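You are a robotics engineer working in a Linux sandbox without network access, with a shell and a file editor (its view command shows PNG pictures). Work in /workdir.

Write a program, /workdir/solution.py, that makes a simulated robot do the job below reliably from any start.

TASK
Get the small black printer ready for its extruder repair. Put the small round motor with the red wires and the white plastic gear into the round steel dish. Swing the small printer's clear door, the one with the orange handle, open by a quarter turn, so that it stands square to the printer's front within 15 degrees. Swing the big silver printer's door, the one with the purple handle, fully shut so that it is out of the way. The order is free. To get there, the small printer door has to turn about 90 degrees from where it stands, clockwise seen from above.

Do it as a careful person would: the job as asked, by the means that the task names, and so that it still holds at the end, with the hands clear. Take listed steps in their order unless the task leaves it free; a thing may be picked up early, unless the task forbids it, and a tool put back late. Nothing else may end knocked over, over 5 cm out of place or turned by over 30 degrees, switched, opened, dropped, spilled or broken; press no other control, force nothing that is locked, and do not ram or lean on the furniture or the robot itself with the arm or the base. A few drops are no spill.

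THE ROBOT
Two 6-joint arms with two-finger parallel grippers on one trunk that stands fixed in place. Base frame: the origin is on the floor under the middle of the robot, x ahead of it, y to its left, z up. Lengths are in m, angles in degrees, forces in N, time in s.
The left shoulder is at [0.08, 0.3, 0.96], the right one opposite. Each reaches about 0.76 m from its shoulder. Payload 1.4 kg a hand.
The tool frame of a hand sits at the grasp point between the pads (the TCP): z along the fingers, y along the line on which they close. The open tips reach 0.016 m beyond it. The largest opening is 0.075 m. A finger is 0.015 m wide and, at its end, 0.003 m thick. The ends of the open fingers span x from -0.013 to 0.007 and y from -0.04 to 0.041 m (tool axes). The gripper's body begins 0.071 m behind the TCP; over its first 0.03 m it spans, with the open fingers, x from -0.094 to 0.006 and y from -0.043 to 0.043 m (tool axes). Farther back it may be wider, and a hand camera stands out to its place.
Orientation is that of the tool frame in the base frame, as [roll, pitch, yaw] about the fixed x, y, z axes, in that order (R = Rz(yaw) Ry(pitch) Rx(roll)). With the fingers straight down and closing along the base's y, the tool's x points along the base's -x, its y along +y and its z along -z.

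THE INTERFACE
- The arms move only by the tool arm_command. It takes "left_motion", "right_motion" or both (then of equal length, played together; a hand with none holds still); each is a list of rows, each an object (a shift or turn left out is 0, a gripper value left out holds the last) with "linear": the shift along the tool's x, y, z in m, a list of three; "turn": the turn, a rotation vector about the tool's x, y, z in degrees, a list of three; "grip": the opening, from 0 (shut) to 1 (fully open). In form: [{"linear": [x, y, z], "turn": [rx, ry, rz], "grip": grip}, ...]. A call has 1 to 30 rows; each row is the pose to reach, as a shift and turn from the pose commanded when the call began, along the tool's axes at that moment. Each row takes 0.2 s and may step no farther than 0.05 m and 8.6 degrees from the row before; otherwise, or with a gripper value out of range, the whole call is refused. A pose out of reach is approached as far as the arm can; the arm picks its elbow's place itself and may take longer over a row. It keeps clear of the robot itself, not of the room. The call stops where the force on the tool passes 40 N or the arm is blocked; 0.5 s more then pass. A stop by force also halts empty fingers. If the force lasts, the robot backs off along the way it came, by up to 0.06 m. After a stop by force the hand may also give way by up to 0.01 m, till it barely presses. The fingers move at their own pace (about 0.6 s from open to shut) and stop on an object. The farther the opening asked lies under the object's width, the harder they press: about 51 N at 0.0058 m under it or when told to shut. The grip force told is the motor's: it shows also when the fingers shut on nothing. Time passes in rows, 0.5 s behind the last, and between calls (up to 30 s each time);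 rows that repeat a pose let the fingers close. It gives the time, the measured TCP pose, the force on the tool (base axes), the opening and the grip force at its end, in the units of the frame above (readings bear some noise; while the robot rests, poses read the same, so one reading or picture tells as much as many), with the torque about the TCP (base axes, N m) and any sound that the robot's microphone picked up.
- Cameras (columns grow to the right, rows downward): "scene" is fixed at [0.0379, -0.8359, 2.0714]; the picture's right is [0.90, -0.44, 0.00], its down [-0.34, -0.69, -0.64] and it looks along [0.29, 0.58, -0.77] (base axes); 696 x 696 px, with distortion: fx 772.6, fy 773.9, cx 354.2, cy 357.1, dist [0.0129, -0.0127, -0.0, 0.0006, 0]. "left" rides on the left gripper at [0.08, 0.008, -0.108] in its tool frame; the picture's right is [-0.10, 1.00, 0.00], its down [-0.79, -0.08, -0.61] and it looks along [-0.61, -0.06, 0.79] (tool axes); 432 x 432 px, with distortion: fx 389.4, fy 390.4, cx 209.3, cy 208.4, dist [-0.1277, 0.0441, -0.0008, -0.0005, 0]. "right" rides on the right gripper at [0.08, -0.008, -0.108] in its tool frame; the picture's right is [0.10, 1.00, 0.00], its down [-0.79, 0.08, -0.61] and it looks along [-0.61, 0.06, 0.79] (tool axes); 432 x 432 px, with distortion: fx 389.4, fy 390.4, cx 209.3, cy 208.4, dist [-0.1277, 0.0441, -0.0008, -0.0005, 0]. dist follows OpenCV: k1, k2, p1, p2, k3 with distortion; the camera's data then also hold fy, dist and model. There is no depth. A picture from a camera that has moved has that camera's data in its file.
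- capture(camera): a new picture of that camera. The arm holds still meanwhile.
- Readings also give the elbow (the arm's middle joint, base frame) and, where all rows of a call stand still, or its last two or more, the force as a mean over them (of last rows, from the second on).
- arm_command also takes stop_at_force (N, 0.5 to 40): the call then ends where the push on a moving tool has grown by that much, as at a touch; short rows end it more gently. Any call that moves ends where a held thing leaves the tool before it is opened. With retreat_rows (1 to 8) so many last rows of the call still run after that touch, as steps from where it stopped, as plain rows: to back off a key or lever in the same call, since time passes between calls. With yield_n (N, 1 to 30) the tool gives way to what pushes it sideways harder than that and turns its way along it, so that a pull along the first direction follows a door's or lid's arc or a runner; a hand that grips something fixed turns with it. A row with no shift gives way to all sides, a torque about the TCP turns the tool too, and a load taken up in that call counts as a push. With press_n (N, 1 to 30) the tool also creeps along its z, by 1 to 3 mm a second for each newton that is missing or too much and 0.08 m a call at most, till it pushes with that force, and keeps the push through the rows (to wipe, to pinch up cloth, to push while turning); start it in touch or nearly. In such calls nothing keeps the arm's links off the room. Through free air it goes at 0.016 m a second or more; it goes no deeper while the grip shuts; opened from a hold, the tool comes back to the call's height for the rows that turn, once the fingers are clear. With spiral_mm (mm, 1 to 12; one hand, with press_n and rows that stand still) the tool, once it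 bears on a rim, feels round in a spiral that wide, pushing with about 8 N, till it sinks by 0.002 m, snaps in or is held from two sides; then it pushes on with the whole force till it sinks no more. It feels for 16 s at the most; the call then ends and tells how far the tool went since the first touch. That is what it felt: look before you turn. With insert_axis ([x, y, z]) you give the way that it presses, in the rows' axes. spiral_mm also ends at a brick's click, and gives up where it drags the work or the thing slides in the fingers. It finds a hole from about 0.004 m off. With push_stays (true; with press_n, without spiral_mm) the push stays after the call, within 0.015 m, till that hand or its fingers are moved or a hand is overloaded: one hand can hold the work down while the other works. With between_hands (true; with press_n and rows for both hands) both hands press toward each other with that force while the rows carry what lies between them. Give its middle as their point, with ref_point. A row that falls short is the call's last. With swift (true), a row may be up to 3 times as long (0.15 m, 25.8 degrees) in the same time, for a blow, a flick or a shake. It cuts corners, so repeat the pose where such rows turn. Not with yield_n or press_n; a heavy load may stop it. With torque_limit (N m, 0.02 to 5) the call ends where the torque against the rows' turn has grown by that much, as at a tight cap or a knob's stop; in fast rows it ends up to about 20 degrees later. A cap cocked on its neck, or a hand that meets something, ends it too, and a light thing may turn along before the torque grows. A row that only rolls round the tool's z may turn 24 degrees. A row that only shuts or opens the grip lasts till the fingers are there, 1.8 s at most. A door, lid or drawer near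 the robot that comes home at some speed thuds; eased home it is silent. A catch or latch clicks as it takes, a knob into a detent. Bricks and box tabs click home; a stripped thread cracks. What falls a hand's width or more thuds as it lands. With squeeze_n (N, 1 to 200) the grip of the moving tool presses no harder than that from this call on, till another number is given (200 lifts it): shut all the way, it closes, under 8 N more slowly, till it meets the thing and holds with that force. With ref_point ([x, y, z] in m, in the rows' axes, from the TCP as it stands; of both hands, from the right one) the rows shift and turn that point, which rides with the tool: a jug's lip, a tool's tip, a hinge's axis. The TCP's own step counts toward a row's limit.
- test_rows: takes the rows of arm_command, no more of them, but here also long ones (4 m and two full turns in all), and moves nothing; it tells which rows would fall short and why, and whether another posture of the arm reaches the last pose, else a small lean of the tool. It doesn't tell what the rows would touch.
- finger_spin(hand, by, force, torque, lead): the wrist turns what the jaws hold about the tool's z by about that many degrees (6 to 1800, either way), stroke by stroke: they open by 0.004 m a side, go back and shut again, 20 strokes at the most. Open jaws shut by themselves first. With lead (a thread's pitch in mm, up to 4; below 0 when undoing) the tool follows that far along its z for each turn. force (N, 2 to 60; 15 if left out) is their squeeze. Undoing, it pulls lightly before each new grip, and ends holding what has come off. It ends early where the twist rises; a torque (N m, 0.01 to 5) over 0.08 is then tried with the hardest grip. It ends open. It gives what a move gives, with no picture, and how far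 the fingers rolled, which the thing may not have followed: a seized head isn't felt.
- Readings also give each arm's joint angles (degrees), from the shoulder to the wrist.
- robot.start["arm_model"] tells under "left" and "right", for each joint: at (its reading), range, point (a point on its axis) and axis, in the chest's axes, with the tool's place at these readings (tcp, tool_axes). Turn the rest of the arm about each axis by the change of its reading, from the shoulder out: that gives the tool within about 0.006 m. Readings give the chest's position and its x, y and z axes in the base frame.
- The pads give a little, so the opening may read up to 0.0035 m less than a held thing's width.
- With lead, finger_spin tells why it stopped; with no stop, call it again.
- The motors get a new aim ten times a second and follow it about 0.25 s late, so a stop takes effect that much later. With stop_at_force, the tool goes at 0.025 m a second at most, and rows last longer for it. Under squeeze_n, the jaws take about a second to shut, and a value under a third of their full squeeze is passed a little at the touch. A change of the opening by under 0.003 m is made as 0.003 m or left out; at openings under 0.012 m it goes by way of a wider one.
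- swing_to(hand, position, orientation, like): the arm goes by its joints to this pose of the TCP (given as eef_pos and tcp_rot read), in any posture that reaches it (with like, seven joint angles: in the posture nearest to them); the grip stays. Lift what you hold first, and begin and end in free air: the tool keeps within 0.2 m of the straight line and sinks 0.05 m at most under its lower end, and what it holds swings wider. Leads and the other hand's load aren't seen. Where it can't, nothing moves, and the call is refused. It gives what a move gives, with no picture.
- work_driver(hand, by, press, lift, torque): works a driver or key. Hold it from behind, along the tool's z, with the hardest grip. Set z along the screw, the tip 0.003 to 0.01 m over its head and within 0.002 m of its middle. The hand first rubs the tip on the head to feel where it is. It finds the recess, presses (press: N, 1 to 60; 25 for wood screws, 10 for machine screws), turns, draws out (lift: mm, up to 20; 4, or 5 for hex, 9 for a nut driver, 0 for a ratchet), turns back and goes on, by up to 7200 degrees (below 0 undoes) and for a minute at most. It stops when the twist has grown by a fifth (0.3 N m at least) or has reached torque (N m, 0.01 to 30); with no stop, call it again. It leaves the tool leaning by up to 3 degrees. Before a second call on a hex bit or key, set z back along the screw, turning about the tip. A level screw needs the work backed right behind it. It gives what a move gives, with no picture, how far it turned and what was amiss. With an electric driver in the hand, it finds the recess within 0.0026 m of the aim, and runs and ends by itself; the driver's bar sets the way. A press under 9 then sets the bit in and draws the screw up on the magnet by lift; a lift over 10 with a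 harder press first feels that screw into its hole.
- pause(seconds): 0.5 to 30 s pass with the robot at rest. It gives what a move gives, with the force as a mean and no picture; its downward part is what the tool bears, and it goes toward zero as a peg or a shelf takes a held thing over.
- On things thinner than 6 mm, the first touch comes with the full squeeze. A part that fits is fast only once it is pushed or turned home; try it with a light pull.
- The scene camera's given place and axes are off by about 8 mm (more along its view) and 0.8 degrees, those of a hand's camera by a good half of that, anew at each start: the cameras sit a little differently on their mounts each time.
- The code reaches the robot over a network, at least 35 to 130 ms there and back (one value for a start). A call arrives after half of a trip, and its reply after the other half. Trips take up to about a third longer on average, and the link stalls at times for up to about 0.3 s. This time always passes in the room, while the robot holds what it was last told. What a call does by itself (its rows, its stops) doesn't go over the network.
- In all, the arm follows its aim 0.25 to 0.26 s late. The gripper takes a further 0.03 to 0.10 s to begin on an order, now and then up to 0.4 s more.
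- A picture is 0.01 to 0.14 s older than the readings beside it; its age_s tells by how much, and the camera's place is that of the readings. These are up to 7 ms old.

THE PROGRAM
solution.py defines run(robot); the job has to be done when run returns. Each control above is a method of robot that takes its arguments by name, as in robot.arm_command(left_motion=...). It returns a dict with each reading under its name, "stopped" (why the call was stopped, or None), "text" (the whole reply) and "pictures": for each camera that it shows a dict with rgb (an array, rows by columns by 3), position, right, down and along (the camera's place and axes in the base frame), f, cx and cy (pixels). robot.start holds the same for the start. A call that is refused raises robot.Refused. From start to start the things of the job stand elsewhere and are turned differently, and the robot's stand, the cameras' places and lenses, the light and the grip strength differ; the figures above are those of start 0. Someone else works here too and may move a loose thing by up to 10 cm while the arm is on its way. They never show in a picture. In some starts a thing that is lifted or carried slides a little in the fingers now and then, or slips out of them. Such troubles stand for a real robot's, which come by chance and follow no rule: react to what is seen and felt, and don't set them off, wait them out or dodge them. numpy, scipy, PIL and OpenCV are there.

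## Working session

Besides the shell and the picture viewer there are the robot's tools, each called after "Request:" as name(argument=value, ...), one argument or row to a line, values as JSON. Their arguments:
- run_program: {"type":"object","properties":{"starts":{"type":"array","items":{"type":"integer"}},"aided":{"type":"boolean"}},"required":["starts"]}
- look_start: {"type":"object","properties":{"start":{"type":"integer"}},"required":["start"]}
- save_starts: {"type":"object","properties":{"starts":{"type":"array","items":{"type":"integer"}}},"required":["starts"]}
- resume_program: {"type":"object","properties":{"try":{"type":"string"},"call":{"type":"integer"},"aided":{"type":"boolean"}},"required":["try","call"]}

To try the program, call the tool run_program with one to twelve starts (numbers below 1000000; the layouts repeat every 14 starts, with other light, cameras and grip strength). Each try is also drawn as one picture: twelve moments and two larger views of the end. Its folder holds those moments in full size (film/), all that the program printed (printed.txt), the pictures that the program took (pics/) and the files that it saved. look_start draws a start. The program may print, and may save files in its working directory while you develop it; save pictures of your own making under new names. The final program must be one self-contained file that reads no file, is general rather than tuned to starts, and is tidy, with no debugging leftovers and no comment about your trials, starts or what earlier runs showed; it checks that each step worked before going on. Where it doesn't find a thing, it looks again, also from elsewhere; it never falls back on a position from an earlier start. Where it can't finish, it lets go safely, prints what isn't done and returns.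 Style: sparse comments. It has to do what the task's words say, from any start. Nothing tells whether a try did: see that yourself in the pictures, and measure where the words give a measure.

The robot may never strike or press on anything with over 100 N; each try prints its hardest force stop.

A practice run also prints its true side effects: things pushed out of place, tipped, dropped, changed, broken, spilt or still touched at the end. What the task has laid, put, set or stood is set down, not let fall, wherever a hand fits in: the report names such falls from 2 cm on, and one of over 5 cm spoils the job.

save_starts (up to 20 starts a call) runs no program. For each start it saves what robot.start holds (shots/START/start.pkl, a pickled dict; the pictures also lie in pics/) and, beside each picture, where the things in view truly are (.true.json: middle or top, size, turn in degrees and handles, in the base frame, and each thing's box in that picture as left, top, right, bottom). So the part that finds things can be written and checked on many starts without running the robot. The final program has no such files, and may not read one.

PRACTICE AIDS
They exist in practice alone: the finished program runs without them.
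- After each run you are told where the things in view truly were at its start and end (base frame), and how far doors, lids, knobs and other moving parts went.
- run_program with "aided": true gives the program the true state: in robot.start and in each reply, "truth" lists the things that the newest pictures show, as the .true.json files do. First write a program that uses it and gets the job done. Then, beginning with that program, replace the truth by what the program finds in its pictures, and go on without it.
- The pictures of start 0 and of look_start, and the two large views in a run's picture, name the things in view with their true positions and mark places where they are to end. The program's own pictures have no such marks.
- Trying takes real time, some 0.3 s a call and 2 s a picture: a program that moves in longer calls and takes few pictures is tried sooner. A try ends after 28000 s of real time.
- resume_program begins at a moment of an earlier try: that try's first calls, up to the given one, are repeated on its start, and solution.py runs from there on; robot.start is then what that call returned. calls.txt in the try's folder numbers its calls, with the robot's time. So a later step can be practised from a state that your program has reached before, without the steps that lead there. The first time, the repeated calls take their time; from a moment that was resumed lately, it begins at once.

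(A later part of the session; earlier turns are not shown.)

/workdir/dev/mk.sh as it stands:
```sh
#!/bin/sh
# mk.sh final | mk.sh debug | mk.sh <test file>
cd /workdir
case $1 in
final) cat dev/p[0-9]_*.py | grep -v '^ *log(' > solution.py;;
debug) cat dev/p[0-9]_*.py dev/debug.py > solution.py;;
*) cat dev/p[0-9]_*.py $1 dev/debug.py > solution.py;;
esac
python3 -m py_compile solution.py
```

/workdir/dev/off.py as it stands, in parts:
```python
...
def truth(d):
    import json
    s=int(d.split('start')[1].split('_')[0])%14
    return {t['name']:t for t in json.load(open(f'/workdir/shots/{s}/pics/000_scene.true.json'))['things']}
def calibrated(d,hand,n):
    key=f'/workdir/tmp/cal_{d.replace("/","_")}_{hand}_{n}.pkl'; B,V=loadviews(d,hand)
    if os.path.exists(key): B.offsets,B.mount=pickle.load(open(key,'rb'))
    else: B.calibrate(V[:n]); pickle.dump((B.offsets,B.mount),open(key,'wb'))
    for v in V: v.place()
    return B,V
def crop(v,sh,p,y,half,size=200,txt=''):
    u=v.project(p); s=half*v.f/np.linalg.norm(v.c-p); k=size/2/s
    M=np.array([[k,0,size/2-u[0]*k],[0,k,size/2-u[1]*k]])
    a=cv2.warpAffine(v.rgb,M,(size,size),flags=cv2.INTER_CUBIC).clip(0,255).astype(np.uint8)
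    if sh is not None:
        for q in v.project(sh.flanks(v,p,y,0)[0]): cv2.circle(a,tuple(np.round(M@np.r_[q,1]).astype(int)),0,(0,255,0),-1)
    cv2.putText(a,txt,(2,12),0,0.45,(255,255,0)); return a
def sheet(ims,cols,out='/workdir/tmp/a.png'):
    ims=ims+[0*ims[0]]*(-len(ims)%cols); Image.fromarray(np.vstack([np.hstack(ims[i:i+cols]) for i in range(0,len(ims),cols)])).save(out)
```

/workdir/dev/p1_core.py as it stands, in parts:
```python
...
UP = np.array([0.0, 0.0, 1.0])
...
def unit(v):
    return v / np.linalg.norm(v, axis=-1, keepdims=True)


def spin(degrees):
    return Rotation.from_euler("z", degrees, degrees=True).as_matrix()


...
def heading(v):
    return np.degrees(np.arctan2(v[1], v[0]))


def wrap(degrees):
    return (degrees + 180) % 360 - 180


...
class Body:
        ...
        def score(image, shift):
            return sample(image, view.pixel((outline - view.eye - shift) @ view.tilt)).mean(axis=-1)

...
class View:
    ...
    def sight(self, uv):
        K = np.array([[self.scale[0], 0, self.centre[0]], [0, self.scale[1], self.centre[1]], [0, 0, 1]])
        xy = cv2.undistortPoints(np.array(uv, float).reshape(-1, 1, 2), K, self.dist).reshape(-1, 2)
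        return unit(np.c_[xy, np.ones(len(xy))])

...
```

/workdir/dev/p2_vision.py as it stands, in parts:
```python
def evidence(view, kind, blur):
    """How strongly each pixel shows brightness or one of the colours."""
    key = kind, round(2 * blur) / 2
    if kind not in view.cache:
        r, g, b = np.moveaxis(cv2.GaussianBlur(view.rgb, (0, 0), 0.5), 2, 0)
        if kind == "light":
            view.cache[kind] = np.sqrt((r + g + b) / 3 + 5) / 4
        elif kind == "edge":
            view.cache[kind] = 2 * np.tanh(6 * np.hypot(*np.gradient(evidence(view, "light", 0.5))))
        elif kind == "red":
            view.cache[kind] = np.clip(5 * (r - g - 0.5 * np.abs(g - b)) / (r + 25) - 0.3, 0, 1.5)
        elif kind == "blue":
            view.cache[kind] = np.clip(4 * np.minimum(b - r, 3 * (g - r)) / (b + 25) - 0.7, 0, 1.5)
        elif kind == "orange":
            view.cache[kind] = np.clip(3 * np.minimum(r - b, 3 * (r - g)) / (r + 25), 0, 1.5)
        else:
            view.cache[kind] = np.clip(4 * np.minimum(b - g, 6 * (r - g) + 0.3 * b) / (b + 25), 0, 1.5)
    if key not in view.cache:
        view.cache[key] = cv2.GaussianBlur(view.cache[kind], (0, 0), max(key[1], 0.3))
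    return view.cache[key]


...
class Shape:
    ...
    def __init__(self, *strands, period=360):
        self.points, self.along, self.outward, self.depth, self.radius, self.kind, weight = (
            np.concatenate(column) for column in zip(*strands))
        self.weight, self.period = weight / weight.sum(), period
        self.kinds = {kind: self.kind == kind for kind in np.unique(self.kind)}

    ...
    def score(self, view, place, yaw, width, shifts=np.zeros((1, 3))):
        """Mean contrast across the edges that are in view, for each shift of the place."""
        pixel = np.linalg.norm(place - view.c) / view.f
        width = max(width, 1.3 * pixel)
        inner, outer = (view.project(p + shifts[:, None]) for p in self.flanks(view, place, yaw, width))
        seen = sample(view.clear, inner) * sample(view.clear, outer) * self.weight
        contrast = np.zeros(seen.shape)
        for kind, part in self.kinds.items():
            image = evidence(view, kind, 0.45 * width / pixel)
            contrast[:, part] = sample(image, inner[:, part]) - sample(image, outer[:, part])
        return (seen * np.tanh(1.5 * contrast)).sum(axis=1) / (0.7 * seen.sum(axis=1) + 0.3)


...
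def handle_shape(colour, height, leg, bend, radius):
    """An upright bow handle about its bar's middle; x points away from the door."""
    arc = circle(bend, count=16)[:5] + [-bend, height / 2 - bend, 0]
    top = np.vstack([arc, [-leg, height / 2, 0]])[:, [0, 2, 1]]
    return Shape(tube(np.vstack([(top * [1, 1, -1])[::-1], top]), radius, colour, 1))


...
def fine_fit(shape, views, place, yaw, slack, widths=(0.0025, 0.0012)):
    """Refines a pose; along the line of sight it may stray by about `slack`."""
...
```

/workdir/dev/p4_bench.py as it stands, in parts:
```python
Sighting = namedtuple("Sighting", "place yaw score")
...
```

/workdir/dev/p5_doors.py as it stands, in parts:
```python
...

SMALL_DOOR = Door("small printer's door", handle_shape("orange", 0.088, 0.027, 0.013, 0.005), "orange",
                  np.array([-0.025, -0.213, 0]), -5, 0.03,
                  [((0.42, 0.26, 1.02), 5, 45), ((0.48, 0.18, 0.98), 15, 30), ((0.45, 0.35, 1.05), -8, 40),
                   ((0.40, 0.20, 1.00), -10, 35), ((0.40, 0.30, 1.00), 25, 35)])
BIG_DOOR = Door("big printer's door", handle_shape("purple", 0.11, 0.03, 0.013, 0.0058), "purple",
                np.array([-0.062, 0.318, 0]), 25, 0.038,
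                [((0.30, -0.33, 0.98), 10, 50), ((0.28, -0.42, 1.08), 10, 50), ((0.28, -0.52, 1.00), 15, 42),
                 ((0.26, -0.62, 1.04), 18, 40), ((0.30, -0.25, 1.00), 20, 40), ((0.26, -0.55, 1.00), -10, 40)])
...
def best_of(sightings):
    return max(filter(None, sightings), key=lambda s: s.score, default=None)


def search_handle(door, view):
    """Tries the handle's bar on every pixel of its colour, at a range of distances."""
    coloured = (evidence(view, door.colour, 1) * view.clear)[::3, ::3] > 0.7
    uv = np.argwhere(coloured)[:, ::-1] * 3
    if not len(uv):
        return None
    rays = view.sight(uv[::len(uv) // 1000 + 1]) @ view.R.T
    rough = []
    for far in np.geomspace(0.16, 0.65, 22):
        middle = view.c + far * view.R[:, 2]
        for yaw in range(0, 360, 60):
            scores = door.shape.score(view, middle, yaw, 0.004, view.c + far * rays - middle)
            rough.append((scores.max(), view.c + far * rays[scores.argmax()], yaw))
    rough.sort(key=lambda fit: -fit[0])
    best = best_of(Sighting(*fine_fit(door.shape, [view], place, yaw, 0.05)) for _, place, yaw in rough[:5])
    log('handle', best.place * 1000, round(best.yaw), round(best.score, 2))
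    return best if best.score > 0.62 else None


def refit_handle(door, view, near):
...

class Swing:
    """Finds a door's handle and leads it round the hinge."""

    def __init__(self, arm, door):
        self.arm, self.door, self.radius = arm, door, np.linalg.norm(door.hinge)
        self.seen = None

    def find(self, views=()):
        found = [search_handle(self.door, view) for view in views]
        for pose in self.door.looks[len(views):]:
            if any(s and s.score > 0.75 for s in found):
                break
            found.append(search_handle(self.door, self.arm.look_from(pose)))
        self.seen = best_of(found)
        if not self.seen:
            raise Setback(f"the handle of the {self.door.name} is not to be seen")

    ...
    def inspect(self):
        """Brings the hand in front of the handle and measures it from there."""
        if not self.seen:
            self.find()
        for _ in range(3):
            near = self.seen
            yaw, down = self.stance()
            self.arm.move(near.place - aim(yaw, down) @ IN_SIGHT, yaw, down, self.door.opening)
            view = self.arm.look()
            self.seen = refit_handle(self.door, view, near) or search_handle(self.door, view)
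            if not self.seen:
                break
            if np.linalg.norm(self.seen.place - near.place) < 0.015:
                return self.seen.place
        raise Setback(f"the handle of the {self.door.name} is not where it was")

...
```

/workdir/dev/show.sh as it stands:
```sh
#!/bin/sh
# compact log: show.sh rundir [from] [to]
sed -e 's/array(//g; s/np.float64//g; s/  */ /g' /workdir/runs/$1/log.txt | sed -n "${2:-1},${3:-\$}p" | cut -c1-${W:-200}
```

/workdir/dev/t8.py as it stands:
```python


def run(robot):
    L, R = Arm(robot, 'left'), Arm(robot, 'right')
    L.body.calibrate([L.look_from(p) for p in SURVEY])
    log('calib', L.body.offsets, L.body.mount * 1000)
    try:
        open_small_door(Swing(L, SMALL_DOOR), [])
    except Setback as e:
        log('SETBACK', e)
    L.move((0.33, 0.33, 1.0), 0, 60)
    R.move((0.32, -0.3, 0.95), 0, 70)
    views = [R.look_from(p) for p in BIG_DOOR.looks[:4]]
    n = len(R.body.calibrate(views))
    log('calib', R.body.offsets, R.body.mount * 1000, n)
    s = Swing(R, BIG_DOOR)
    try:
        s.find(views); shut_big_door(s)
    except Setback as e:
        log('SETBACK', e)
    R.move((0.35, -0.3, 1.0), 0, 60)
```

View /workdir/tmp/a.png

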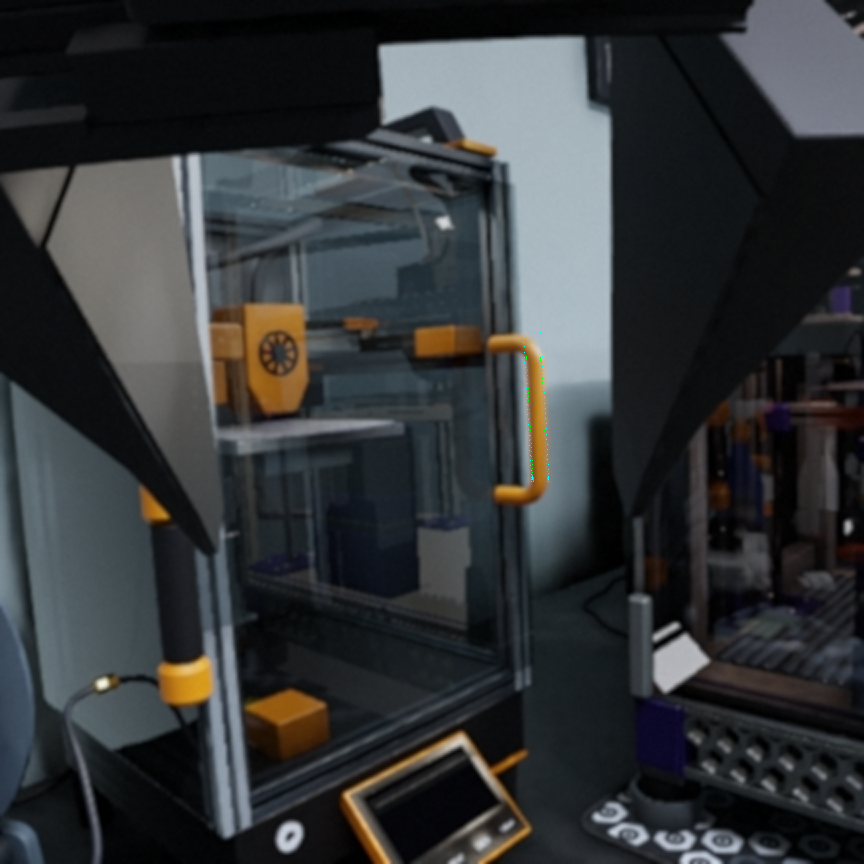

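```bash
cd /workdir; python3 - <<'E'
p='dev/p2_vision.py'; s=open(p).read()
s=s.replace('''        return (seen * np.tanh(1.5 * contrast)).sum(axis=1) / (0.7 * seen.sum(axis=1) + 0.3)
''','''        # An edge seen end-on proves nothing either way.
        length = np.linalg.norm(np.cross(self.along, unit(self.points + (place - view.c) @ spin(yaw))), axis=1)
        proof = 0.35 + length * (np.tanh(1.5 * contrast) - 0.35)
        return (seen * proof).sum(axis=1) / (0.7 * seen.sum(axis=1) + 0.3)
''')
s=s.replace('''        self.points, self.along, self.outward, self.depth, self.radius, self.kind, weight = (
            np.concatenate(column) for column in zip(*strands))
        self.weight, self.period = weight / weight.sum(), period
''','''        self.points, along, self.outward, self.depth, self.radius, self.kind, weight = (
            np.concatenate(column) for column in zip(*strands))
        self.along, self.weight, self.period = unit(along), weight / weight.sum(), period
''')
open(p,'w').write(s)
E
cat > tmp/h.py <<'E'
exec(open('/workdir/dev/off.py').read())
last=[None]
def log(*a): last[0]=a
hand=sys.argv[1]; door=SMALL_DOOR if hand=='left' else BIG_DOOR; nm='small printer door' if hand=='left' else 'big printer door'
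for d,n0,sel in ([('runs/005_start%d'%s,6,range(9,16)) for s in(11,7,12,9)]+[('runs/009_start3',6,range(6,8)),('runs/009_start9',6,range(6,7))] if hand=='left' else [('runs/005_start%d'%s,4,range(0,7)) for s in(11,7,12,9)]+[('runs/009_start3',4,range(0,5)),('runs/009_start9',4,range(0,5))]):
    B,V=calibrated(d,hand,n0); h=np.array(truth(d)[nm]['handles'][0]); out=[]
    for i in sel:
        if i>=len(V): break
        last[0]=None; search_handle(door,V[i]); a=last[0]
        if a: out.append(f"{i}:{np.linalg.norm(a[1]-h*1000):.0f}mm {a[2]} {a[3]:.2f}")
    print(d[5:],' | '.join(out),flush=True)
E
python3 tmp/h.py left > tmp/l.txt & python3 tmp/h.py right > tmp/r.txt; wait; cat tmp/l.txt tmp/r.txt
```

```text
005_start11 9:277mm -65 0.32 | 10:18mm -101 0.91 | 11:61mm 71 0.82 | 12:16mm -114 0.84 | 13:19mm -115 0.89 | 14:17mm -129 0.76 | 15:45mm -132 0.73
005_start7 9:276mm -1 0.29 | 10:301mm -51 0.35 | 11:58mm 67 0.82 | 12:4mm -113 0.81 | 13:4mm -118 0.89 | 14:5mm -127 0.77 | 15:5mm -130 0.77
005_start12 9:267mm 94 0.42 | 10:10mm -110 0.88 | 11:7mm -116 0.80 | 12:11mm -115 0.81 | 13:10mm -115 0.86 | 14:10mm -121 0.72 | 15:44mm 173 0.67
005_start9 9:233mm -63 0.31 | 10:14mm -105 0.90 | 11:13mm -112 0.62 | 12:11mm -120 0.86 | 13:13mm -116 0.88 | 14:13mm -127 0.77 | 15:25mm -129 0.73
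009_start3 6:14mm -104 0.83 | 7:12mm -124 0.75
009_start9 6:23mm -101 0.91
005_start11 0:225mm -57 0.26 | 1:463mm 79 0.56 | 2:9mm -81 0.86 | 3:11mm -72 0.84 | 4:11mm -70 0.85 | 5:17mm -59 0.84 | 6:15mm -64 0.90
005_start7 0:371mm -38 0.39 | 1:506mm 28 0.52 | 2:323mm 144 0.55 | 3:5mm -89 0.70 | 4:6mm -83 0.87 | 5:24mm -54 0.69 | 6:16mm -61 0.87
005_start12 0:355mm -112 0.35 | 1:9mm -67 0.79 | 2:11mm -73 0.87 | 3:16mm -73 0.85 | 4:9mm -67 0.88 | 5:9mm -65 0.87 | 6:9mm -64 0.86
005_start9 0:605mm -117 0.33 | 1:14mm -68 0.70 | 2:9mm -74 0.85 | 3:7mm -68 0.87 | 4:7mm -66 0.86 | 5:7mm -58 0.83 | 6:4mm -62 0.87
009_start3 0:308mm 61 0.32 | 1:497mm 31 0.58 | 2:335mm 125 0.52 | 3:11mm -82 0.86 | 4:22mm -63 0.92
009_start9 0:601mm -118 0.33 | 1:21mm -73 0.71 | 2:11mm -75 0.85 | 3:8mm -69 0.88 | 4:8mm -63 0.92
```

```bash
cd /workdir; cat > tmp/q.py <<'E'
exec(open('/workdir/dev/off.py').read())
def log(*a): pass
ims=[]
data=[]
for d,sel in [('runs/005_start%d'%s,(10,12,13,14)) for s in(11,7,12,9)]+[('runs/009_start3',(6,7,8,9)),('runs/009_start9',(6,))]:
    B,V=calibrated(d,'left',6); h=np.array(truth(d)['small printer door']['handles'][0])
    for i in sel:
        y=-135
        if d.endswith('9_start3') and i>7: h=np.array([.502,.165,1.013]); y=135
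        data.append((V[i],h,y))
for leg in (27,31,35):
  for bend in (13,):
    door=SMALL_DOOR._replace(shape=handle_shape('orange',0.088,leg/1000,bend/1000,0.005)); out=[]
    for v,h,y in data:
        ray=unit(h-v.c); side=unit(np.cross(ray,UP))
        shifts=np.mgrid[-30:31:3,-30:31:3,-30:31:10].reshape(3,-1).T/1000@[side,np.cross(ray,side),ray]
        p=h+shifts[door.shape.score(v,h,y,0.003,shifts).argmax()]
        s=fine_fit(door.shape,[v],p,y,0.03); out.append((wrap(s[1]-y),s[2]))
        if leg==31: ims.append(crop(v,door.shape,s[0],s[1],0.06,200,f'{wrap(s[1]-y):.0f}')[::-1,::-1])
    out=np.array(out); print(leg,bend,out[:,0].round(),round(out[:,1].mean(),3))
B,V=calibrated('runs/005_start11','left',6); s=search_handle(SMALL_DOOR,V[11]); ims.append(crop(V[11],SMALL_DOOR.shape,s[0],s[1],0.12,200)[::-1,::-1])
sheet(ims,6)
E
python3 tmp/q.py
```

```text
27 13 [ 31.  18.  19.   6.  28.  22.  15.   8.  22.  20.  19.  15.  27.  14.  19.   8.  29.  11. -19.  -6.  27.] 0.811
31 13 [ 21.   9.  15.   4.  21.   9.   6.   3.  13.  12.   8.   3.  12.   7.   7.   3.  13.   3. -14.  -3.  17.] 0.794
35 13 [ 17.   3.   7.   3.  18.   4.   3.   1.   5.   8.   5.  -0.   2.   2.   5.  -1.   1.   1. -23.  -2.  13.] 0.77
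```

View /workdir/tmp/a.png

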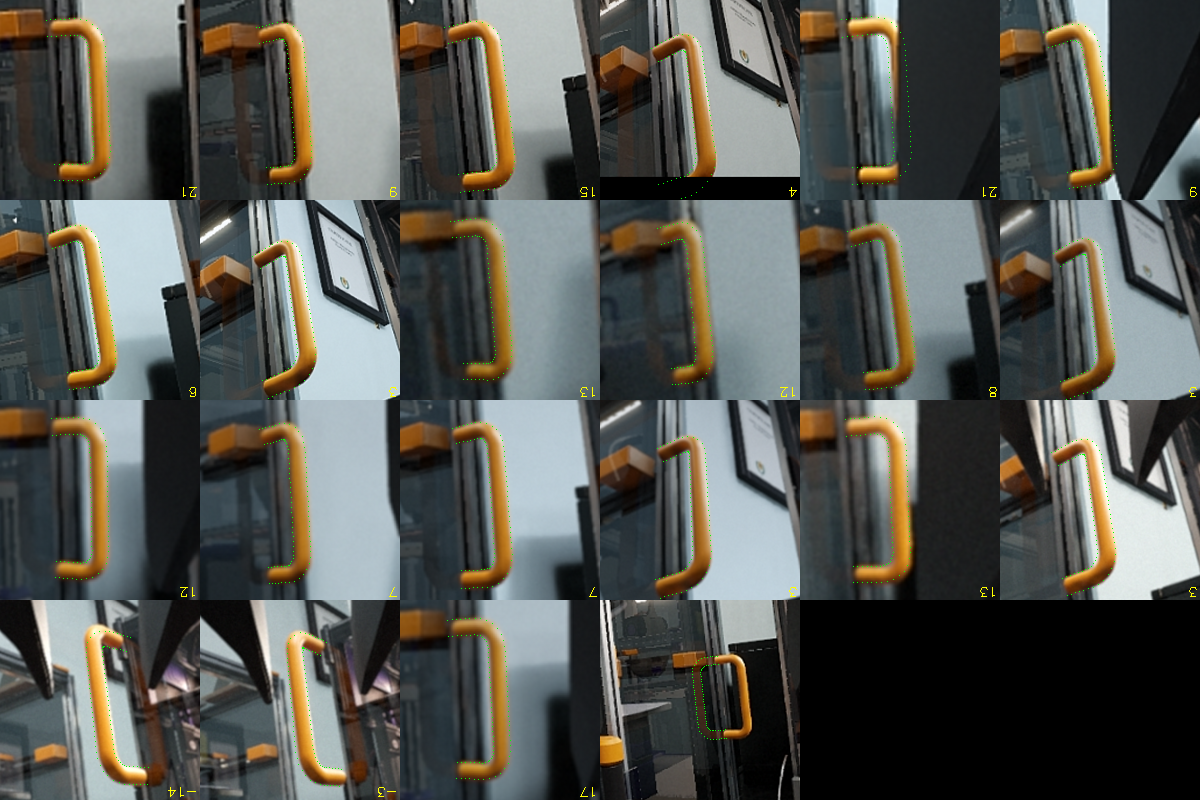

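```bash
cd /workdir; sed -i 's|3 \* (r - g)) / (r + 25), 0, 1.5)|3 * (r - g)) / (r + 120), 0, 1.5)|; s|+ 0.3 \* b) / (b + 25), 0, 1.5)|+ 0.3 * b) / (b + 60), 0, 1.5)|' dev/p2_vision.py; sed -i 's/0.088, 0.027/0.088, 0.032/; s/0.11, 0.03, 0.013/0.11, 0.032, 0.013/' dev/p5_doors.py; grep -n '+ 120\|+ 60' dev/p2_vision.py
python3 tmp/h.py left > tmp/l.txt & python3 tmp/h.py right > tmp/r.txt; wait; cat tmp/l.txt tmp/r.txt
```

```text
17:            view.cache[kind] = np.clip(3 * np.minimum(r - b, 3 * (r - g)) / (r + 120), 0, 1.5)
19:            view.cache[kind] = np.clip(4 * np.minimum(b - g, 6 * (r - g) + 0.3 * b) / (b + 60), 0, 1.5)
005_start11 9:265mm -180 0.25 | 10:17mm -119 0.86 | 11:15mm -118 0.85 | 12:12mm -127 0.80 | 13:15mm -130 0.82 | 14:15mm -133 0.66 | 15:50mm -132 0.66
005_start7 9:244mm -56 0.20 | 10:318mm -127 0.31 | 11:58mm 67 0.64 | 12:19mm -53 0.72 | 13:6mm -132 0.79 | 14:5mm -133 0.67 | 15:5mm -134 0.69
005_start12 9:262mm 117 0.32 | 10:30mm -51 0.78 | 11:8mm -125 0.77 | 12:35mm -25 0.71 | 13:33mm -58 0.72 | 14:112mm -9 0.60 | 15:46mm 172 0.59
005_start9 9:307mm 64 0.26 | 10:9mm -128 0.81 | 11:7mm -129 0.74 | 12:9mm -129 0.76 | 13:10mm -131 0.76 | 14:12mm -133 0.64 | 15:27mm -131 0.63
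009_start3 6:17mm -75 0.78 | 7:14mm -133 0.65
009_start9 6:28mm -63 0.79
005_start11 0:252mm -54 0.28 | 1:475mm 76 0.55 | 2:16mm -65 0.85 | 3:13mm -69 0.87 | 4:14mm -60 0.84 | 5:17mm -59 0.79 | 6:16mm -63 0.86
005_start7 0:262mm -58 0.29 | 1:495mm 105 0.46 | 2:359mm 148 0.54 | 3:6mm -86 0.81 | 4:9mm -79 0.88 | 5:24mm -55 0.67 | 6:16mm -60 0.83
005_start12 0:216mm -90 0.29 | 1:10mm -62 0.78 | 2:11mm -70 0.88 | 3:12mm -66 0.87 | 4:8mm -63 0.85 | 5:9mm -63 0.85 | 6:9mm -61 0.82
005_start9 0:598mm -119 0.32 | 1:38mm -69 0.70 | 2:5mm -65 0.87 | 3:7mm -67 0.89 | 4:7mm -67 0.88 | 5:7mm -59 0.80 | 6:4mm -62 0.85
009_start3 0:573mm -137 0.29 | 1:504mm 31 0.54 | 2:325mm 179 0.55 | 3:13mm -83 0.88 | 4:23mm -63 0.89
009_start9 0:595mm -119 0.32 | 1:46mm -73 0.71 | 2:7mm -67 0.86 | 3:8mm -69 0.89 | 4:8mm -63 0.88
```

```bash
cd /workdir; python3 - <<'E'
p='dev/p5_doors.py'; s=open(p).read()
a=s.index('def search_handle'); b=s.index('class Swing')
s=s[:a]+'''def search_handle(door, view, near=None):
    """Tries the handle's bar on the pixels of its colour, at a range of distances, facing the camera's side."""
    uv = np.argwhere((evidence(view, door.colour, 1) * view.clear)[::3, ::3] > 0.6)[:, ::-1] * 3
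    rays = view.sight(uv[::len(uv) // 1000 + 1]) @ view.R.T if len(uv) else np.zeros((0, 3))
    layers = [view.c + far * rays for far in np.geomspace(0.16, 0.65, 24)]
    layers = [places if near is None else places[np.linalg.norm(places - near, axis=1) < 0.06] for places in layers]
    found = []
    for side in (-95, -45, 0, 45, 95):
        rough = []
        for places in filter(len, layers):
            middle = places.mean(axis=0)
            yaw = heading(view.c - middle) + side
            scores = door.shape.score(view, middle, yaw, 0.004, places - middle)
            rough.append(Sighting(places[scores.argmax()], yaw, scores.max()))
        if rough:
            found.append(Sighting(*fine_fit(door.shape, [view], *best_of(rough)[:2], 0.04)))
    best = best_of(found)
    log('handle', best and best.place * 1000, best and round(best.yaw), best and round(best.score, 2), [(round(s.yaw), round(float(s.score), 2)) for s in found])
    return best if best and best.score > (0.62 if near is None else 0.5) else None


'''+s[b:]
s=s.replace("self.seen = refit_handle(self.door, view, near) or search_handle(self.door, view)","self.seen = search_handle(self.door, view, near.place) or search_handle(self.door, view)")
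open(p,'w').write(s)
E
sed -i 's/if a: out/if a and a[2] is not None: out/' tmp/h.py; sed -i "s/('runs\/009_start3',6,range(6,8))/('runs\/009_start3',6,range(6,10))/; s/('runs\/009_start3',4,range(0,5)),('runs\/009_start9',4,range(0,5))/('runs\/009_start3',4,range(0,6)),('runs\/009_start9',4,range(0,6))/" tmp/h.py
time (python3 tmp/h.py left > tmp/l.txt & python3 tmp/h.py right > tmp/r.txt; wait); cat tmp/l.txt tmp/r.txt
```

```text
005_start11 9:207mm -179 0.24 | 10:16mm -120 0.86 | 11:13mm -120 0.84 | 12:11mm -127 0.79 | 13:14mm -131 0.82 | 14:15mm -133 0.66 | 15:52mm -130 0.65
005_start7 9:224mm 172 0.21 | 10:301mm -38 0.33 | 11:58mm 68 0.63 | 12:18mm -54 0.72 | 13:6mm -132 0.79 | 14:5mm -133 0.67 | 15:5mm -134 0.69
005_start12 9:269mm 94 0.30 | 10:28mm -50 0.77 | 11:7mm -126 0.76 | 12:9mm -126 0.70 | 13:33mm -58 0.72 | 14:6mm -133 0.59 | 15:50mm 172 0.58
005_start9 9:329mm 106 0.26 | 10:9mm -128 0.80 | 11:8mm -127 0.73 | 12:9mm -129 0.75 | 13:10mm -131 0.76 | 14:12mm -133 0.64 | 15:27mm -130 0.63
009_start3 6:16mm -75 0.78 | 7:14mm -133 0.65 | 8:299mm 113 0.63 | 9:306mm 132 0.66
009_start9 6:23mm -126 0.79
005_start11 0:537mm 94 0.27 | 1:470mm -139 0.58 | 2:16mm -65 0.85 | 3:14mm -69 0.86 | 4:13mm -62 0.83 | 5:17mm -59 0.79 | 6:16mm -63 0.86
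005_start7 0:559mm -160 0.29 | 1:496mm -151 0.46 | 2:361mm 146 0.54 | 3:6mm -84 0.81 | 4:10mm -77 0.88 | 5:24mm -56 0.66 | 6:16mm -60 0.83
005_start12 0:355mm -168 0.28 | 1:10mm -62 0.78 | 2:11mm -70 0.86 | 3:12mm -67 0.87 | 4:8mm -63 0.85 | 5:9mm -63 0.84 | 6:9mm -64 0.83
005_start9 0:491mm -159 0.34 | 1:49mm -70 0.69 | 2:5mm -65 0.86 | 3:7mm -69 0.88 | 4:7mm -69 0.87 | 5:7mm -58 0.79 | 6:3mm -60 0.84
009_start3 0:476mm 110 0.28 | 1:495mm -148 0.56 | 2:325mm 178 0.55 | 3:13mm -83 0.87 | 4:23mm -62 0.87 | 5:383mm -124 0.68
009_start9 0:494mm -160 0.34 | 1:45mm -73 0.71 | 2:8mm -68 0.85 | 3:8mm -70 0.87 | 4:8mm -63 0.87 | 5:378mm -155 0.68
real	1m31.899s
user	2m23.492s
sys	0m4.936s
```

```bash
cd /workdir; python3 - <<'E'
p='dev/p5_doors.py'; s=open(p).read()
s=s.replace("for side in (-95, -45, 0, 45, 95):","for side in (-85, -40, 0, 40, 85):")
s=s.replace("    best = best_of(found)\n    log('handle'","    best = best_of(s for s in found if abs(wrap(s.yaw - heading(view.c - s.place))) < 120)\n    log('handle'")
s=s.replace("(0.62 if near is None else 0.5)","(0.6 if near is None else 0.45)").replace("s.score > 0.75 for s in found","s.score > 0.7 for s in found")
open(p,'w').write(s)
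E
dev/mk.sh dev/t8.py
```

```text
(no output)
```

Request:
run_program(
  starts=[9,20,21],
  aided=true,
)

```text
start 9: the program ran to its end; ended at 113 s after 87 calls; force stops 0; side effects: none; picture: runs/010_start9/film.png
truly, at the start (base frame, m): small round motor middle [0.38, 0.113, 0.76], turned 141.0 degrees; steel parts dish middle [0.354, 0.24, 0.766], turned -45.0 degrees; white gear middle [0.283, 0.353, 0.757], turned 169.0 degrees; small printer door middle [0.691, 0.281, 1.002], turned to 0.0 degrees (shut 0.0, open 115.0); big printer door middle [0.611, -0.415, 1.038], turned to 70.0 degrees (shut 0.0, open 160.0); label maker power button middle [0.498, 0.354, 0.79], slid to -0.0 (shut 0.0, open 0.002); glue stick middle [0.343, 0.428, 0.798], turned -45.0 degrees; label maker middle [0.511, 0.322, 0.775], turned -31.0 degrees; label maker print button middle [0.547, 0.325, 0.79], slid to -0.0 (shut 0.0, open 0.002); printer print button middle [0.569, -0.223, 0.796], slid to -0.0 (shut 0.0, open 0.002); printer heat button middle [0.583, -0.237, 0.796], slid to -0.0 (shut 0.0, open 0.002); steel drive gear middle [0.515, 0.171, 0.754], turned -15.0 degrees; printer home button middle [0.598, -0.251, 0.796], slid to -0.0 (shut 0.0, open 0.002); 6 mm screw middle [0.484, 0.13, 0.752], turned -9.0 degrees; printer bed button middle [0.613, -0.264, 0.796], slid to -0.0 (shut 0.0, open 0.002); steel pin middle [0.519, 0.151, 0.751], turned -25.0 degrees
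truly, at the end (base frame, m): steel parts dish middle [0.354, 0.24, 0.766], turned -45.0 degrees; white gear middle [0.283, 0.353, 0.757], turned 169.0 degrees; small printer door middle [0.507, 0.281, 1.002], turned to 92.5 degrees (shut 0.0, open 115.0); big printer door middle [0.627, -0.22, 1.038], turned to 0.0 degrees (shut 0.0, open 160.0); glue stick middle [0.343, 0.428, 0.798], turned -45.0 degrees; threaded rod middle [0.572, -0.102, 0.95], turned to -0.0 degrees (shut 0.0, open 360.0); printed block middle [0.346, 0.502, 0.76], turned -45.0 degrees; printer print button middle [0.569, -0.223, 0.796], slid to -0.0 (shut 0.0, open 0.002); label maker middle [0.511, 0.322, 0.775], turned -31.0 degrees; label maker print button middle [0.547, 0.325, 0.79], slid to -0.0 (shut 0.0, open 0.002); printer heat button middle [0.583, -0.237, 0.796], slid to -0.0 (shut 0.0, open 0.002); printer home button middle [0.598, -0.251, 0.796], slid to -0.0 (shut 0.0, open 0.002); printer bed button middle [0.613, -0.264, 0.796], slid to -0.0 (shut 0.0, open 0.002); printer light button middle [0.627, -0.278, 0.796], slid to -0.0 (shut 0.0, open 0.002); printed block middle [0.29, 0.559, 0.76], turned -45.0 degrees; black feed tube middle [0.63, 0.448, 0.837]
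truly, parts that move: small printer door turns from 0 (shut) to 115 (open) degrees: 0 at the start, 0 to 92.5 on the way, 92.5 at the end; big printer door turns from 0 (shut) to 160 (open) degrees: 70 at the start, -0 to 70.5 on the way, 0 at the end; label maker power button slides from 0 (shut) to 2 (open) mm: -0 at the start, -0 to -0 on the way, -0 at the end; label maker print button slides from 0 (shut) to 2 (open) mm: -0 at the start, -0 to -0 on the way, -0 at the end; printer print button slides from 0 (shut) to 2 (open) mm: -0 at the start, -0 to -0 on the way, -0 at the end; printer heat button slides from 0 (shut) to 2 (open) mm: -0 at the start, -0 to -0 on the way, -0 at the end; printer home button slides from 0 (shut) to 2 (open) mm: -0 at the start, -0 to -0 on the way, -0 at the end; printer bed button slides from 0 (shut) to 2 (open) mm: -0 at the start, -0 to -0 on the way, -0 at the end

start 20: the program ran to its end; ended at 117 s after 90 calls; force stops 0; side effects: none; picture: runs/010_start20/film.png
truly, at the start (base frame, m): small round motor middle [0.433, 0.189, 0.76], turned 118.0 degrees; steel parts dish middle [0.317, 0.26, 0.766], turned 39.0 degrees; white gear middle [0.378, 0.431, 0.757], turned 13.0 degrees; small printer door middle [0.762, 0.352, 1.002], turned to 0.0 degrees (shut 0.0, open 115.0); big printer door middle [0.682, -0.344, 1.038], turned to 70.0 degrees (shut 0.0, open 160.0); glue stick middle [0.414, 0.499, 0.798], turned -45.0 degrees; label maker power button middle [0.569, 0.425, 0.79], slid to -0.0 (shut 0.0, open 0.002); steel drive gear middle [0.586, 0.241, 0.754], turned -15.0 degrees; steel pin middle [0.582, 0.208, 0.751], turned -55.0 degrees; 12 mm screw middle [0.524,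 0.137, 0.752], turned -163.0 degrees; steel pin middle [0.59, 0.221, 0.751], turned -25.0 degrees; steel pin middle [0.59, 0.214, 0.751], turned -31.0 degrees; label maker middle [0.582, 0.393, 0.775], turned -31.0 degrees; 34 mm screw middle [0.55, 0.147, 0.752], turned 96.0 degrees; label maker print button middle [0.617, 0.395, 0.79], slid to -0.0 (shut 0.0, open 0.002); 6 mm screw middle [0.534, 0.126, 0.752], turned 36.0 degrees
truly, at the end (base frame, m): small round motor middle [0.433, 0.189, 0.76], turned 118.0 degrees; steel parts dish middle [0.317, 0.26, 0.766], turned 39.0 degrees; white gear middle [0.378, 0.431, 0.757], turned 13.0 degrees; small printer door middle [0.583, 0.346, 1.002], turned to 89.1 degrees (shut 0.0, open 115.0); big printer door middle [0.697, -0.149, 1.038], turned to 0.0 degrees (shut 0.0, open 160.0); glue stick middle [0.414, 0.499, 0.798], turned -45.0 degrees; printed block middle [0.417, 0.573, 0.76], turned -45.0 degrees; label maker middle [0.582, 0.393, 0.775], turned -31.0 degrees; label maker print button middle [0.617, 0.395, 0.79], slid to -0.0 (shut 0.0, open 0.002); steel drive gear middle [0.586, 0.241, 0.754], turned -15.0 degrees; 34 mm screw middle [0.55, 0.147, 0.752], turned 96.0 degrees; printed block middle [0.361, 0.629, 0.76], turned -45.0 degrees; purple spacer middle [0.62, 0.24, 0.753], turned -3.0 degrees; washer middle [0.567, 0.151, 0.75], turned -35.0 degrees; printer print button middle [0.64, -0.153, 0.796], slid to -0.0 (shut 0.0, open 0.002); printer heat button middle [0.654, -0.166, 0.796], slid to -0.0 (shut 0.0, open 0.002)
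truly, parts that move: small printer door turns from 0 (shut) to 115 (open) degrees: 0 at the start, 0 to 89.1 on the way, 89.1 at the end; big printer door turns from 0 (shut) to 160 (open) degrees: 70 at the start, -0 to 70.4 on the way, 0 at the end; label maker power button slides from 0 (shut) to 2 (open) mm: -0 at the start, -0 to -0 on the way, -0 at the end; label maker print button slides from 0 (shut) to 2 (open) mm: -0 at the start, -0 to -0 on the way, -0 at the end; printer heat button slides from 0 (shut) to 2 (open) mm: -0 at the start, -0 to -0 on the way, -0 at the end; printer home button slides from 0 (shut) to 2 (open) mm: -0 at the start, -0 to -0 on the way, -0 at the end; printer bed button slides from 0 (shut) to 2 (open) mm: -0 at the start, -0 to -0 on the way, -0 at the end; printer light button slides from 0 (shut) to 2 (open) mm: -0 at the start, -0 to -0 on the way, -0 at the end

start 21: the program ran to its end; ended at 111 s after 82 calls; force stops 0; side effects: none; picture: runs/010_start21/film.png
truly, at the start (base frame, m): small round motor middle [0.465, 0.047, 0.76], turned -146.0 degrees; steel parts dish middle [0.375, 0.127, 0.766], turned -135.0 degrees; white gear middle [0.401, 0.263, 0.757], turned -33.0 degrees; small printer door middle [0.762, 0.21, 1.002], turned to 0.0 degrees (shut 0.0, open 115.0); big printer door middle [0.682, -0.485, 1.038], turned to 70.0 degrees (shut 0.0, open 160.0); glue stick middle [0.414, 0.357, 0.798], turned -45.0 degrees; large brass insert middle [0.417, 0.431, 0.772], slid to 0.0 (shut 0.0, open 0.006); printed block middle [0.417, 0.431, 0.76], turned -45.0 degrees; filament end middle [0.349, 0.428, 0.752], turned -37.0 degrees; label maker power button middle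 [0.569, 0.283, 0.79], slid to -0.0 (shut 0.0, open 0.002); label maker middle [0.582, 0.251, 0.775], turned -31.0 degrees; printed block middle [0.361, 0.488, 0.76], turned -45.0 degrees; label maker print button middle [0.617, 0.254, 0.79], slid to -0.0 (shut 0.0, open 0.002); brass standoff middle [0.536, -0.105, 0.752], turned -113.0 degrees; failed print middle [0.426, 0.55, 0.756], turned -70.0 degrees; threaded rod middle [0.643, -0.173, 0.95], turned to -0.0 degrees (shut 0.0, open 360.0)
truly, at the end (base frame, m): small round motor middle [0.465, 0.047, 0.76], turned -146.0 degrees; steel parts dish middle [0.375, 0.127, 0.766], turned -135.0 degrees; white gear middle [0.401, 0.263, 0.757], turned -33.0 degrees; small printer door middle [0.582, 0.205, 1.002], turned to 89.6 degrees (shut 0.0, open 115.0); big printer door middle [0.697, -0.291, 1.038], turned to 0.0 degrees (shut 0.0, open 160.0); glue stick middle [0.414, 0.357, 0.798], turned -45.0 degrees; filament end middle [0.349, 0.428, 0.752], turned -37.0 degrees; printed block middle [0.417, 0.431, 0.76], turned -45.0 degrees; printed block middle [0.361, 0.488, 0.76], turned -45.0 degrees; press handle middle [0.312, 0.637, 0.954], slid to -0.0 (shut 0.0, open 0.058); label maker power button middle [0.569, 0.283, 0.79], slid to -0.0 (shut 0.0, open 0.002); threaded rod middle [0.643, -0.173, 0.95], turned to -0.0 degrees (shut 0.0, open 360.0); failed print middle [0.426, 0.55, 0.756], turned -70.0 degrees; pliers middle [0.218, 0.542, 0.758], turned -41.0 degrees; label maker middle [0.582, 0.251, 0.775], turned -31.0 degrees; label maker print button middle [0.617, 0.254, 0.79], slid to -0.0 (shut 0.0, open 0.002)
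truly, parts that move: small printer door turns from 0 (shut) to 115 (open) degrees: 0 at the start, 0 to 89.6 on the way, 89.6 at the end; big printer door turns from 0 (shut) to 160 (open) degrees: 70 at the start, -0 to 70.4 on the way, 0 at the end; large brass insert slides from 0 (shut) to 6 (open) mm: 0 at the start, 0 to 0 on the way, 0 at the end; label maker power button slides from 0 (shut) to 2 (open) mm: -0 at the start, -0 to -0 on the way, -0 at the end; label maker print button slides from 0 (shut) to 2 (open) mm: -0 at the start, -0 to -0 on the way, -0 at the end; threaded rod turns from 0 (shut) to 360 (open) degrees: -0 at the start, -0 to -0 on the way, -0 at the end; press handle slides from 0 (shut) to 58 (open) mm: -0 at the start, -0 to -0 on the way, -0 at the end; printer home button slides from 0 (shut) to 2 (open) mm: -0 at the start, -0 to -0 on the way, -0 at the end
```

```bash
cd /workdir; for r in 010_start9 010_start20 010_start21; do echo == $r; W=150 dev/show.sh $r | grep -v 'cap \|^ \[' | awk '/^asked/{if(++n%6) next} {print}'; W=160 dev/show.sh $r | grep -A3 -B2 click | grep '^ \['; done
```

```text
== 010_start9
calib [-0. 0.3 0.2 0.1 0.3 0.8] [-2.1 -3.6 3.8]
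handle [730.7 207.1 990.9] -127 0.79 [(176, 0.69), (176, 0.69), (176, 0.69), (-127, 0.79), (-61, 0.78)]
handle [744.6 203.2 995.2] -131 0.69 [(177, 0.63), (177, 0.63), (177, 0.63), (-131, 0.69), (-131, 0.69)]
handle [744.7 202.6 995.3] -130 0.69 [(178, 0.61), (178, 0.63), (178, 0.63), (-130, 0.69), (-130, 0.69)]
missing 90.0
asked 73.9 turned 72.4 skew -3.5 [73.9, 70.0]
handle [ 477.6 241.5 1009.9] 172 0.66 [(132, 0.66), (132, 0.66), (172, 0.66), (-122, 0.57), (-107, 0.56)]
handle [437.4 245.3 998.8] 131 0.65 [(131, 0.65), (131, 0.65), (173, 0.64), (-125, 0.54), (-123, 0.54)]
handle [ 478.7 239.4 1009.2] 171 0.67 [(131, 0.66), (131, 0.66), (171, 0.67), (-71, 0.54), (-107, 0.56)]
SETBACK the handle of the small printer's door is not where it was
calib [ 0. -0. -0.1 2. 0.3 0.4] [ 0.3 -2.8 7.8] 199
handle [578.9 -83.2 831.3] -148 0.36 [(143, 0.32), (-169, 0.35), (-148, 0.36), (-106, 0.33), (-84, 0.33)]
handle [ 535.7 -528.1 1028.1] -72 0.71 [(155, 0.43), (147, 0.5), (-130, 0.55), (-67, 0.71), (-72, 0.71)]
handle [ 490.6 -517.6 1045. ] -65 0.86 [(131, 0.63), (-173, 0.73), (-173, 0.73), (-65, 0.86), (-65, 0.86)]
handle [ 489.4 -517.1 1045.8] -65 0.9 [(-65, 0.9), (-158, 0.7), (-157, 0.7), (-68, 0.89), (-68, 0.89)]
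handle [ 491.7 -516. 1046.8] -61 0.86 [(-151, 0.74), (-151, 0.74), (-151, 0.74), (-61, 0.86), (-61, 0.86)]
asked 16.0 turned 14.3 skew -2.2 [92.5, 56.1]
asked 40.0 turned 37.5 skew -4.1 [92.5, 33.1]
asked 64.0 turned 62.3 skew -4.3 [92.5, 8.0]
handle [ 495.4 -141.4 1054.6] -152 0.71 [(131, 0.54), (-152, 0.71), (-152, 0.71), (-128, 0.67), (-122, 0.66)]
rebound -7.581981259052164
real time 121
 [78] r t101.8 n4 at [ 477. -164.4 1052. ] lag [-2.9 -7.3 -0.7] [-0.7 0.3 -1. ] yaw 1 dn 10 F [-6.4 -1.8 -0.3] gap 10.9 
 [79] r t103.2 n4 at [ 488.5 -145.9 1052.1] lag [-4.3 -7.4 -0.6] [-0.8 0.5 -1.4] yaw -0 dn 10 F [-9.9 -4.9 -1. ] gap 10.9 heard: click
 [80] r t104.6 n4 at [ 488.8 -145.5 1051.8] lag [ -7.5 -11.6 -1. ] [-1. 0.5 -2. ] yaw -1 dn 10 F [-14.3 -7.8 -0.5] gap 10.9 
== 010_start20
calib [-0. 0.2 0.5 2.3 -2.3 1.5] [-5.3 1. 5.8]
handle [ 791.1 266.1 1013. ] -127 0.83 [(-179, 0.69), (-179, 0.68), (-179, 0.69), (-127, 0.83), (-51, 0.81)]
handle [ 789.9 264.3 1014.6] -135 0.71 [(177, 0.66), (177, 0.66), (177, 0.66), (-134, 0.71), (-135, 0.71)]
missing 90.0
asked 73.4 turned 72.2 skew -1.0 [71.6, 70.0]
handle [ 540.2 287. 1035.9] 169 0.71 [(109, 0.65), (132, 0.69), (170, 0.71), (169, 0.71), (-81, 0.54)]
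handle [ 494.4 295.2 1015.5] 132 0.72 [(132, 0.72), (132, 0.72), (172, 0.69), (-91, 0.6), (-90, 0.6)]
handle [ 493.2 296.6 1015.4] 132 0.71 [(132, 0.71), (132, 0.71), (172, 0.71), (-87, 0.6), (-89, 0.6)]
missing 1.8062548455800709
calib [-0. 0.2 0.3 -1.3 1.7 -0.6] [-2.4 -5.5 1.5] 231
handle [ 861.2 -329.9 1003.1] -161 0.32 [(103, 0.26), (158, 0.24), (-161, 0.32), (-136, 0.27), (-116, 0.26)]
handle [ 571.6 -456.8 1034.4] -60 0.79 [(138, 0.61), (-179, 0.64), (-118, 0.63), (-61, 0.78), (-60, 0.79)]
handle [ 568.4 -460.2 1034.9] -75 0.86 [(-165, 0.69), (-164, 0.69), (-165, 0.69), (-75, 0.86), (-75, 0.86)]
handle [ 566.4 -461.9 1035.1] -71 0.85 [(-152, 0.65), (-152, 0.65), (-71, 0.85), (-73, 0.84), (-73, 0.84)]
handle [ 573.8 -453.9 1038.6] -68 0.84 [(147, 0.56), (-151, 0.73), (-151, 0.73), (-68, 0.84), (-68, 0.84)]
asked 16.0 turned 13.8 skew 1.7 [89.1, 56.7]
asked 40.0 turned 37.7 skew 1.8 [89.1, 32.8]
asked 64.0 turned 63.0 skew 1.9 [89.1, 7.6]
handle [ 598. -68.2 1047. ] -155 0.67 [(140, 0.52), (-154, 0.65), (-155, 0.67), (-123, 0.63), (-155, 0.65)]
handle [ 577.8 -76.3 1049.2] -154 0.66 [(138, 0.53), (-154, 0.66), (-140, 0.65), (-126, 0.64), (-126, 0.64)]
handle [ 579.8 -75.6 1048.8] -154 0.66 [(135, 0.54), (-154, 0.66), (-144, 0.65), (-120, 0.65), (-120, 0.65)]
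rebound -7.655178807371066
real time 125
 [75] r t101.9 n4 at [ 561.8 -97.6 1040.2] lag [-3.3 -5.5 0.4] [ 0.3 -0. -1.4] yaw 1 dn 10 F [-6.3 -3.3 -0.5] gap 11.0 
 [76] r t103.4 n4 at [ 573.7 -81. 1039.9] lag [-4.2 -7.5 0.2] [ 0.2 0.8 -2. ] yaw -0 dn 10 F [-10.6 -6. 0.9] gap 11.0 heard: click
 [77] r t104.8 n4 at [ 573.7 -80.3 1039.5] lag [ -7.8 -11.3 -0.3] [ 0.1 1. -2.2] yaw -1 dn 10 F [-14.7 -8.4 0. ] gap 11.0 
== 010_start21
calib [ 0. 0.2 0.3 1. -0.8 -3.3] [ 2.7 5.2 -1.1]
handle [ 802.4 133.4 1009.3] -108 0.76 [(166, 0.55), (158, 0.54), (174, 0.54), (-125, 0.75), (-108, 0.76)]
handle [ 796.6 126.5 1008.9] -133 0.67 [(174, 0.5), (174, 0.53), (174, 0.53), (-134, 0.67), (-133, 0.67)]
missing 90.0
asked 74.2 turned 72.9 skew -2.0 [72.7, 70.0]
handle [ 506.2 161.7 1010.6] 129 0.68 [(129, 0.68), (128, 0.68), (169, 0.64), (169, 0.64), (-80, 0.53)]
missing 3.980773474134452
calib [-0. 0.2 0.2 -2.5 0.1 -2.6] [-1. 6.4 -4.3] 313
handle [739.8 2.2 860. ] -148 0.4 [(108, 0.27), (176, 0.31), (-148, 0.4), (-151, 0.24), (-123, 0.26)]
handle [ 710.7 -135.7 895.1] -149 0.51 [(103, 0.45), (101, 0.43), (-149, 0.51), (-110, 0.42), (-110, 0.42)]
handle [ 495.3 -293.1 947.1] 173 0.53 [(173, 0.53), (173, 0.52), (-140, 0.51), (-124, 0.48), (-124, 0.49)]
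handle [ 569.7 -593.8 1036. ] -87 0.84 [(-166, 0.66), (-170, 0.65), (-87, 0.84), (-89, 0.82), (-87, 0.84)]
handle [ 579.3 -590.2 1039.1] -65 0.86 [(-153, 0.74), (-153, 0.74), (-154, 0.74), (-65, 0.86), (-65, 0.86)]
asked 16.0 turned 14.0 skew 0.2 [89.6, 56.6]
asked 40.0 turned 36.6 skew 0.0 [89.6, 34.1]
asked 64.0 turned 62.6 skew -0.1 [89.6, 7.9]
handle [ 593.7 -210.1 1050.1] -155 0.71 [(123, 0.52), (-155, 0.69), (-155, 0.71), (-125, 0.68), (-125, 0.68)]
handle [ 594.3 -207.1 1049.4] -154 0.71 [(-154, 0.7), (-154, 0.7), (-154, 0.71), (-124, 0.69), (-124, 0.69)]
rebound -19.250360014328436
real time 113
 [70] r t98.4 n4 at [ 568.9 -225.2 1040.3] lag [ -9.5 -14.5 -1. ] [-1. 1. -2.3] yaw -0 dn 10 F [-16. -6.3 -0.3] gap 11.3 
 [71] r t100.0 n4 at [ 575.8 -216.1 1040. ] lag [-16.6 -23.4 -1.2] [-1.3 2.3 -4.9] yaw -2 dn 10 F [-26. -8.8 3.3] gap 11.1 heard: click
 [72] r t101.4 n4 at [ 576.2 -216.1 1039.8] lag [-20. -27.8 -1.3] [-1.4 3. -6.2] yaw -2 dn 10 F [-28.7 -7.4 2.8] gap 11.1 
```

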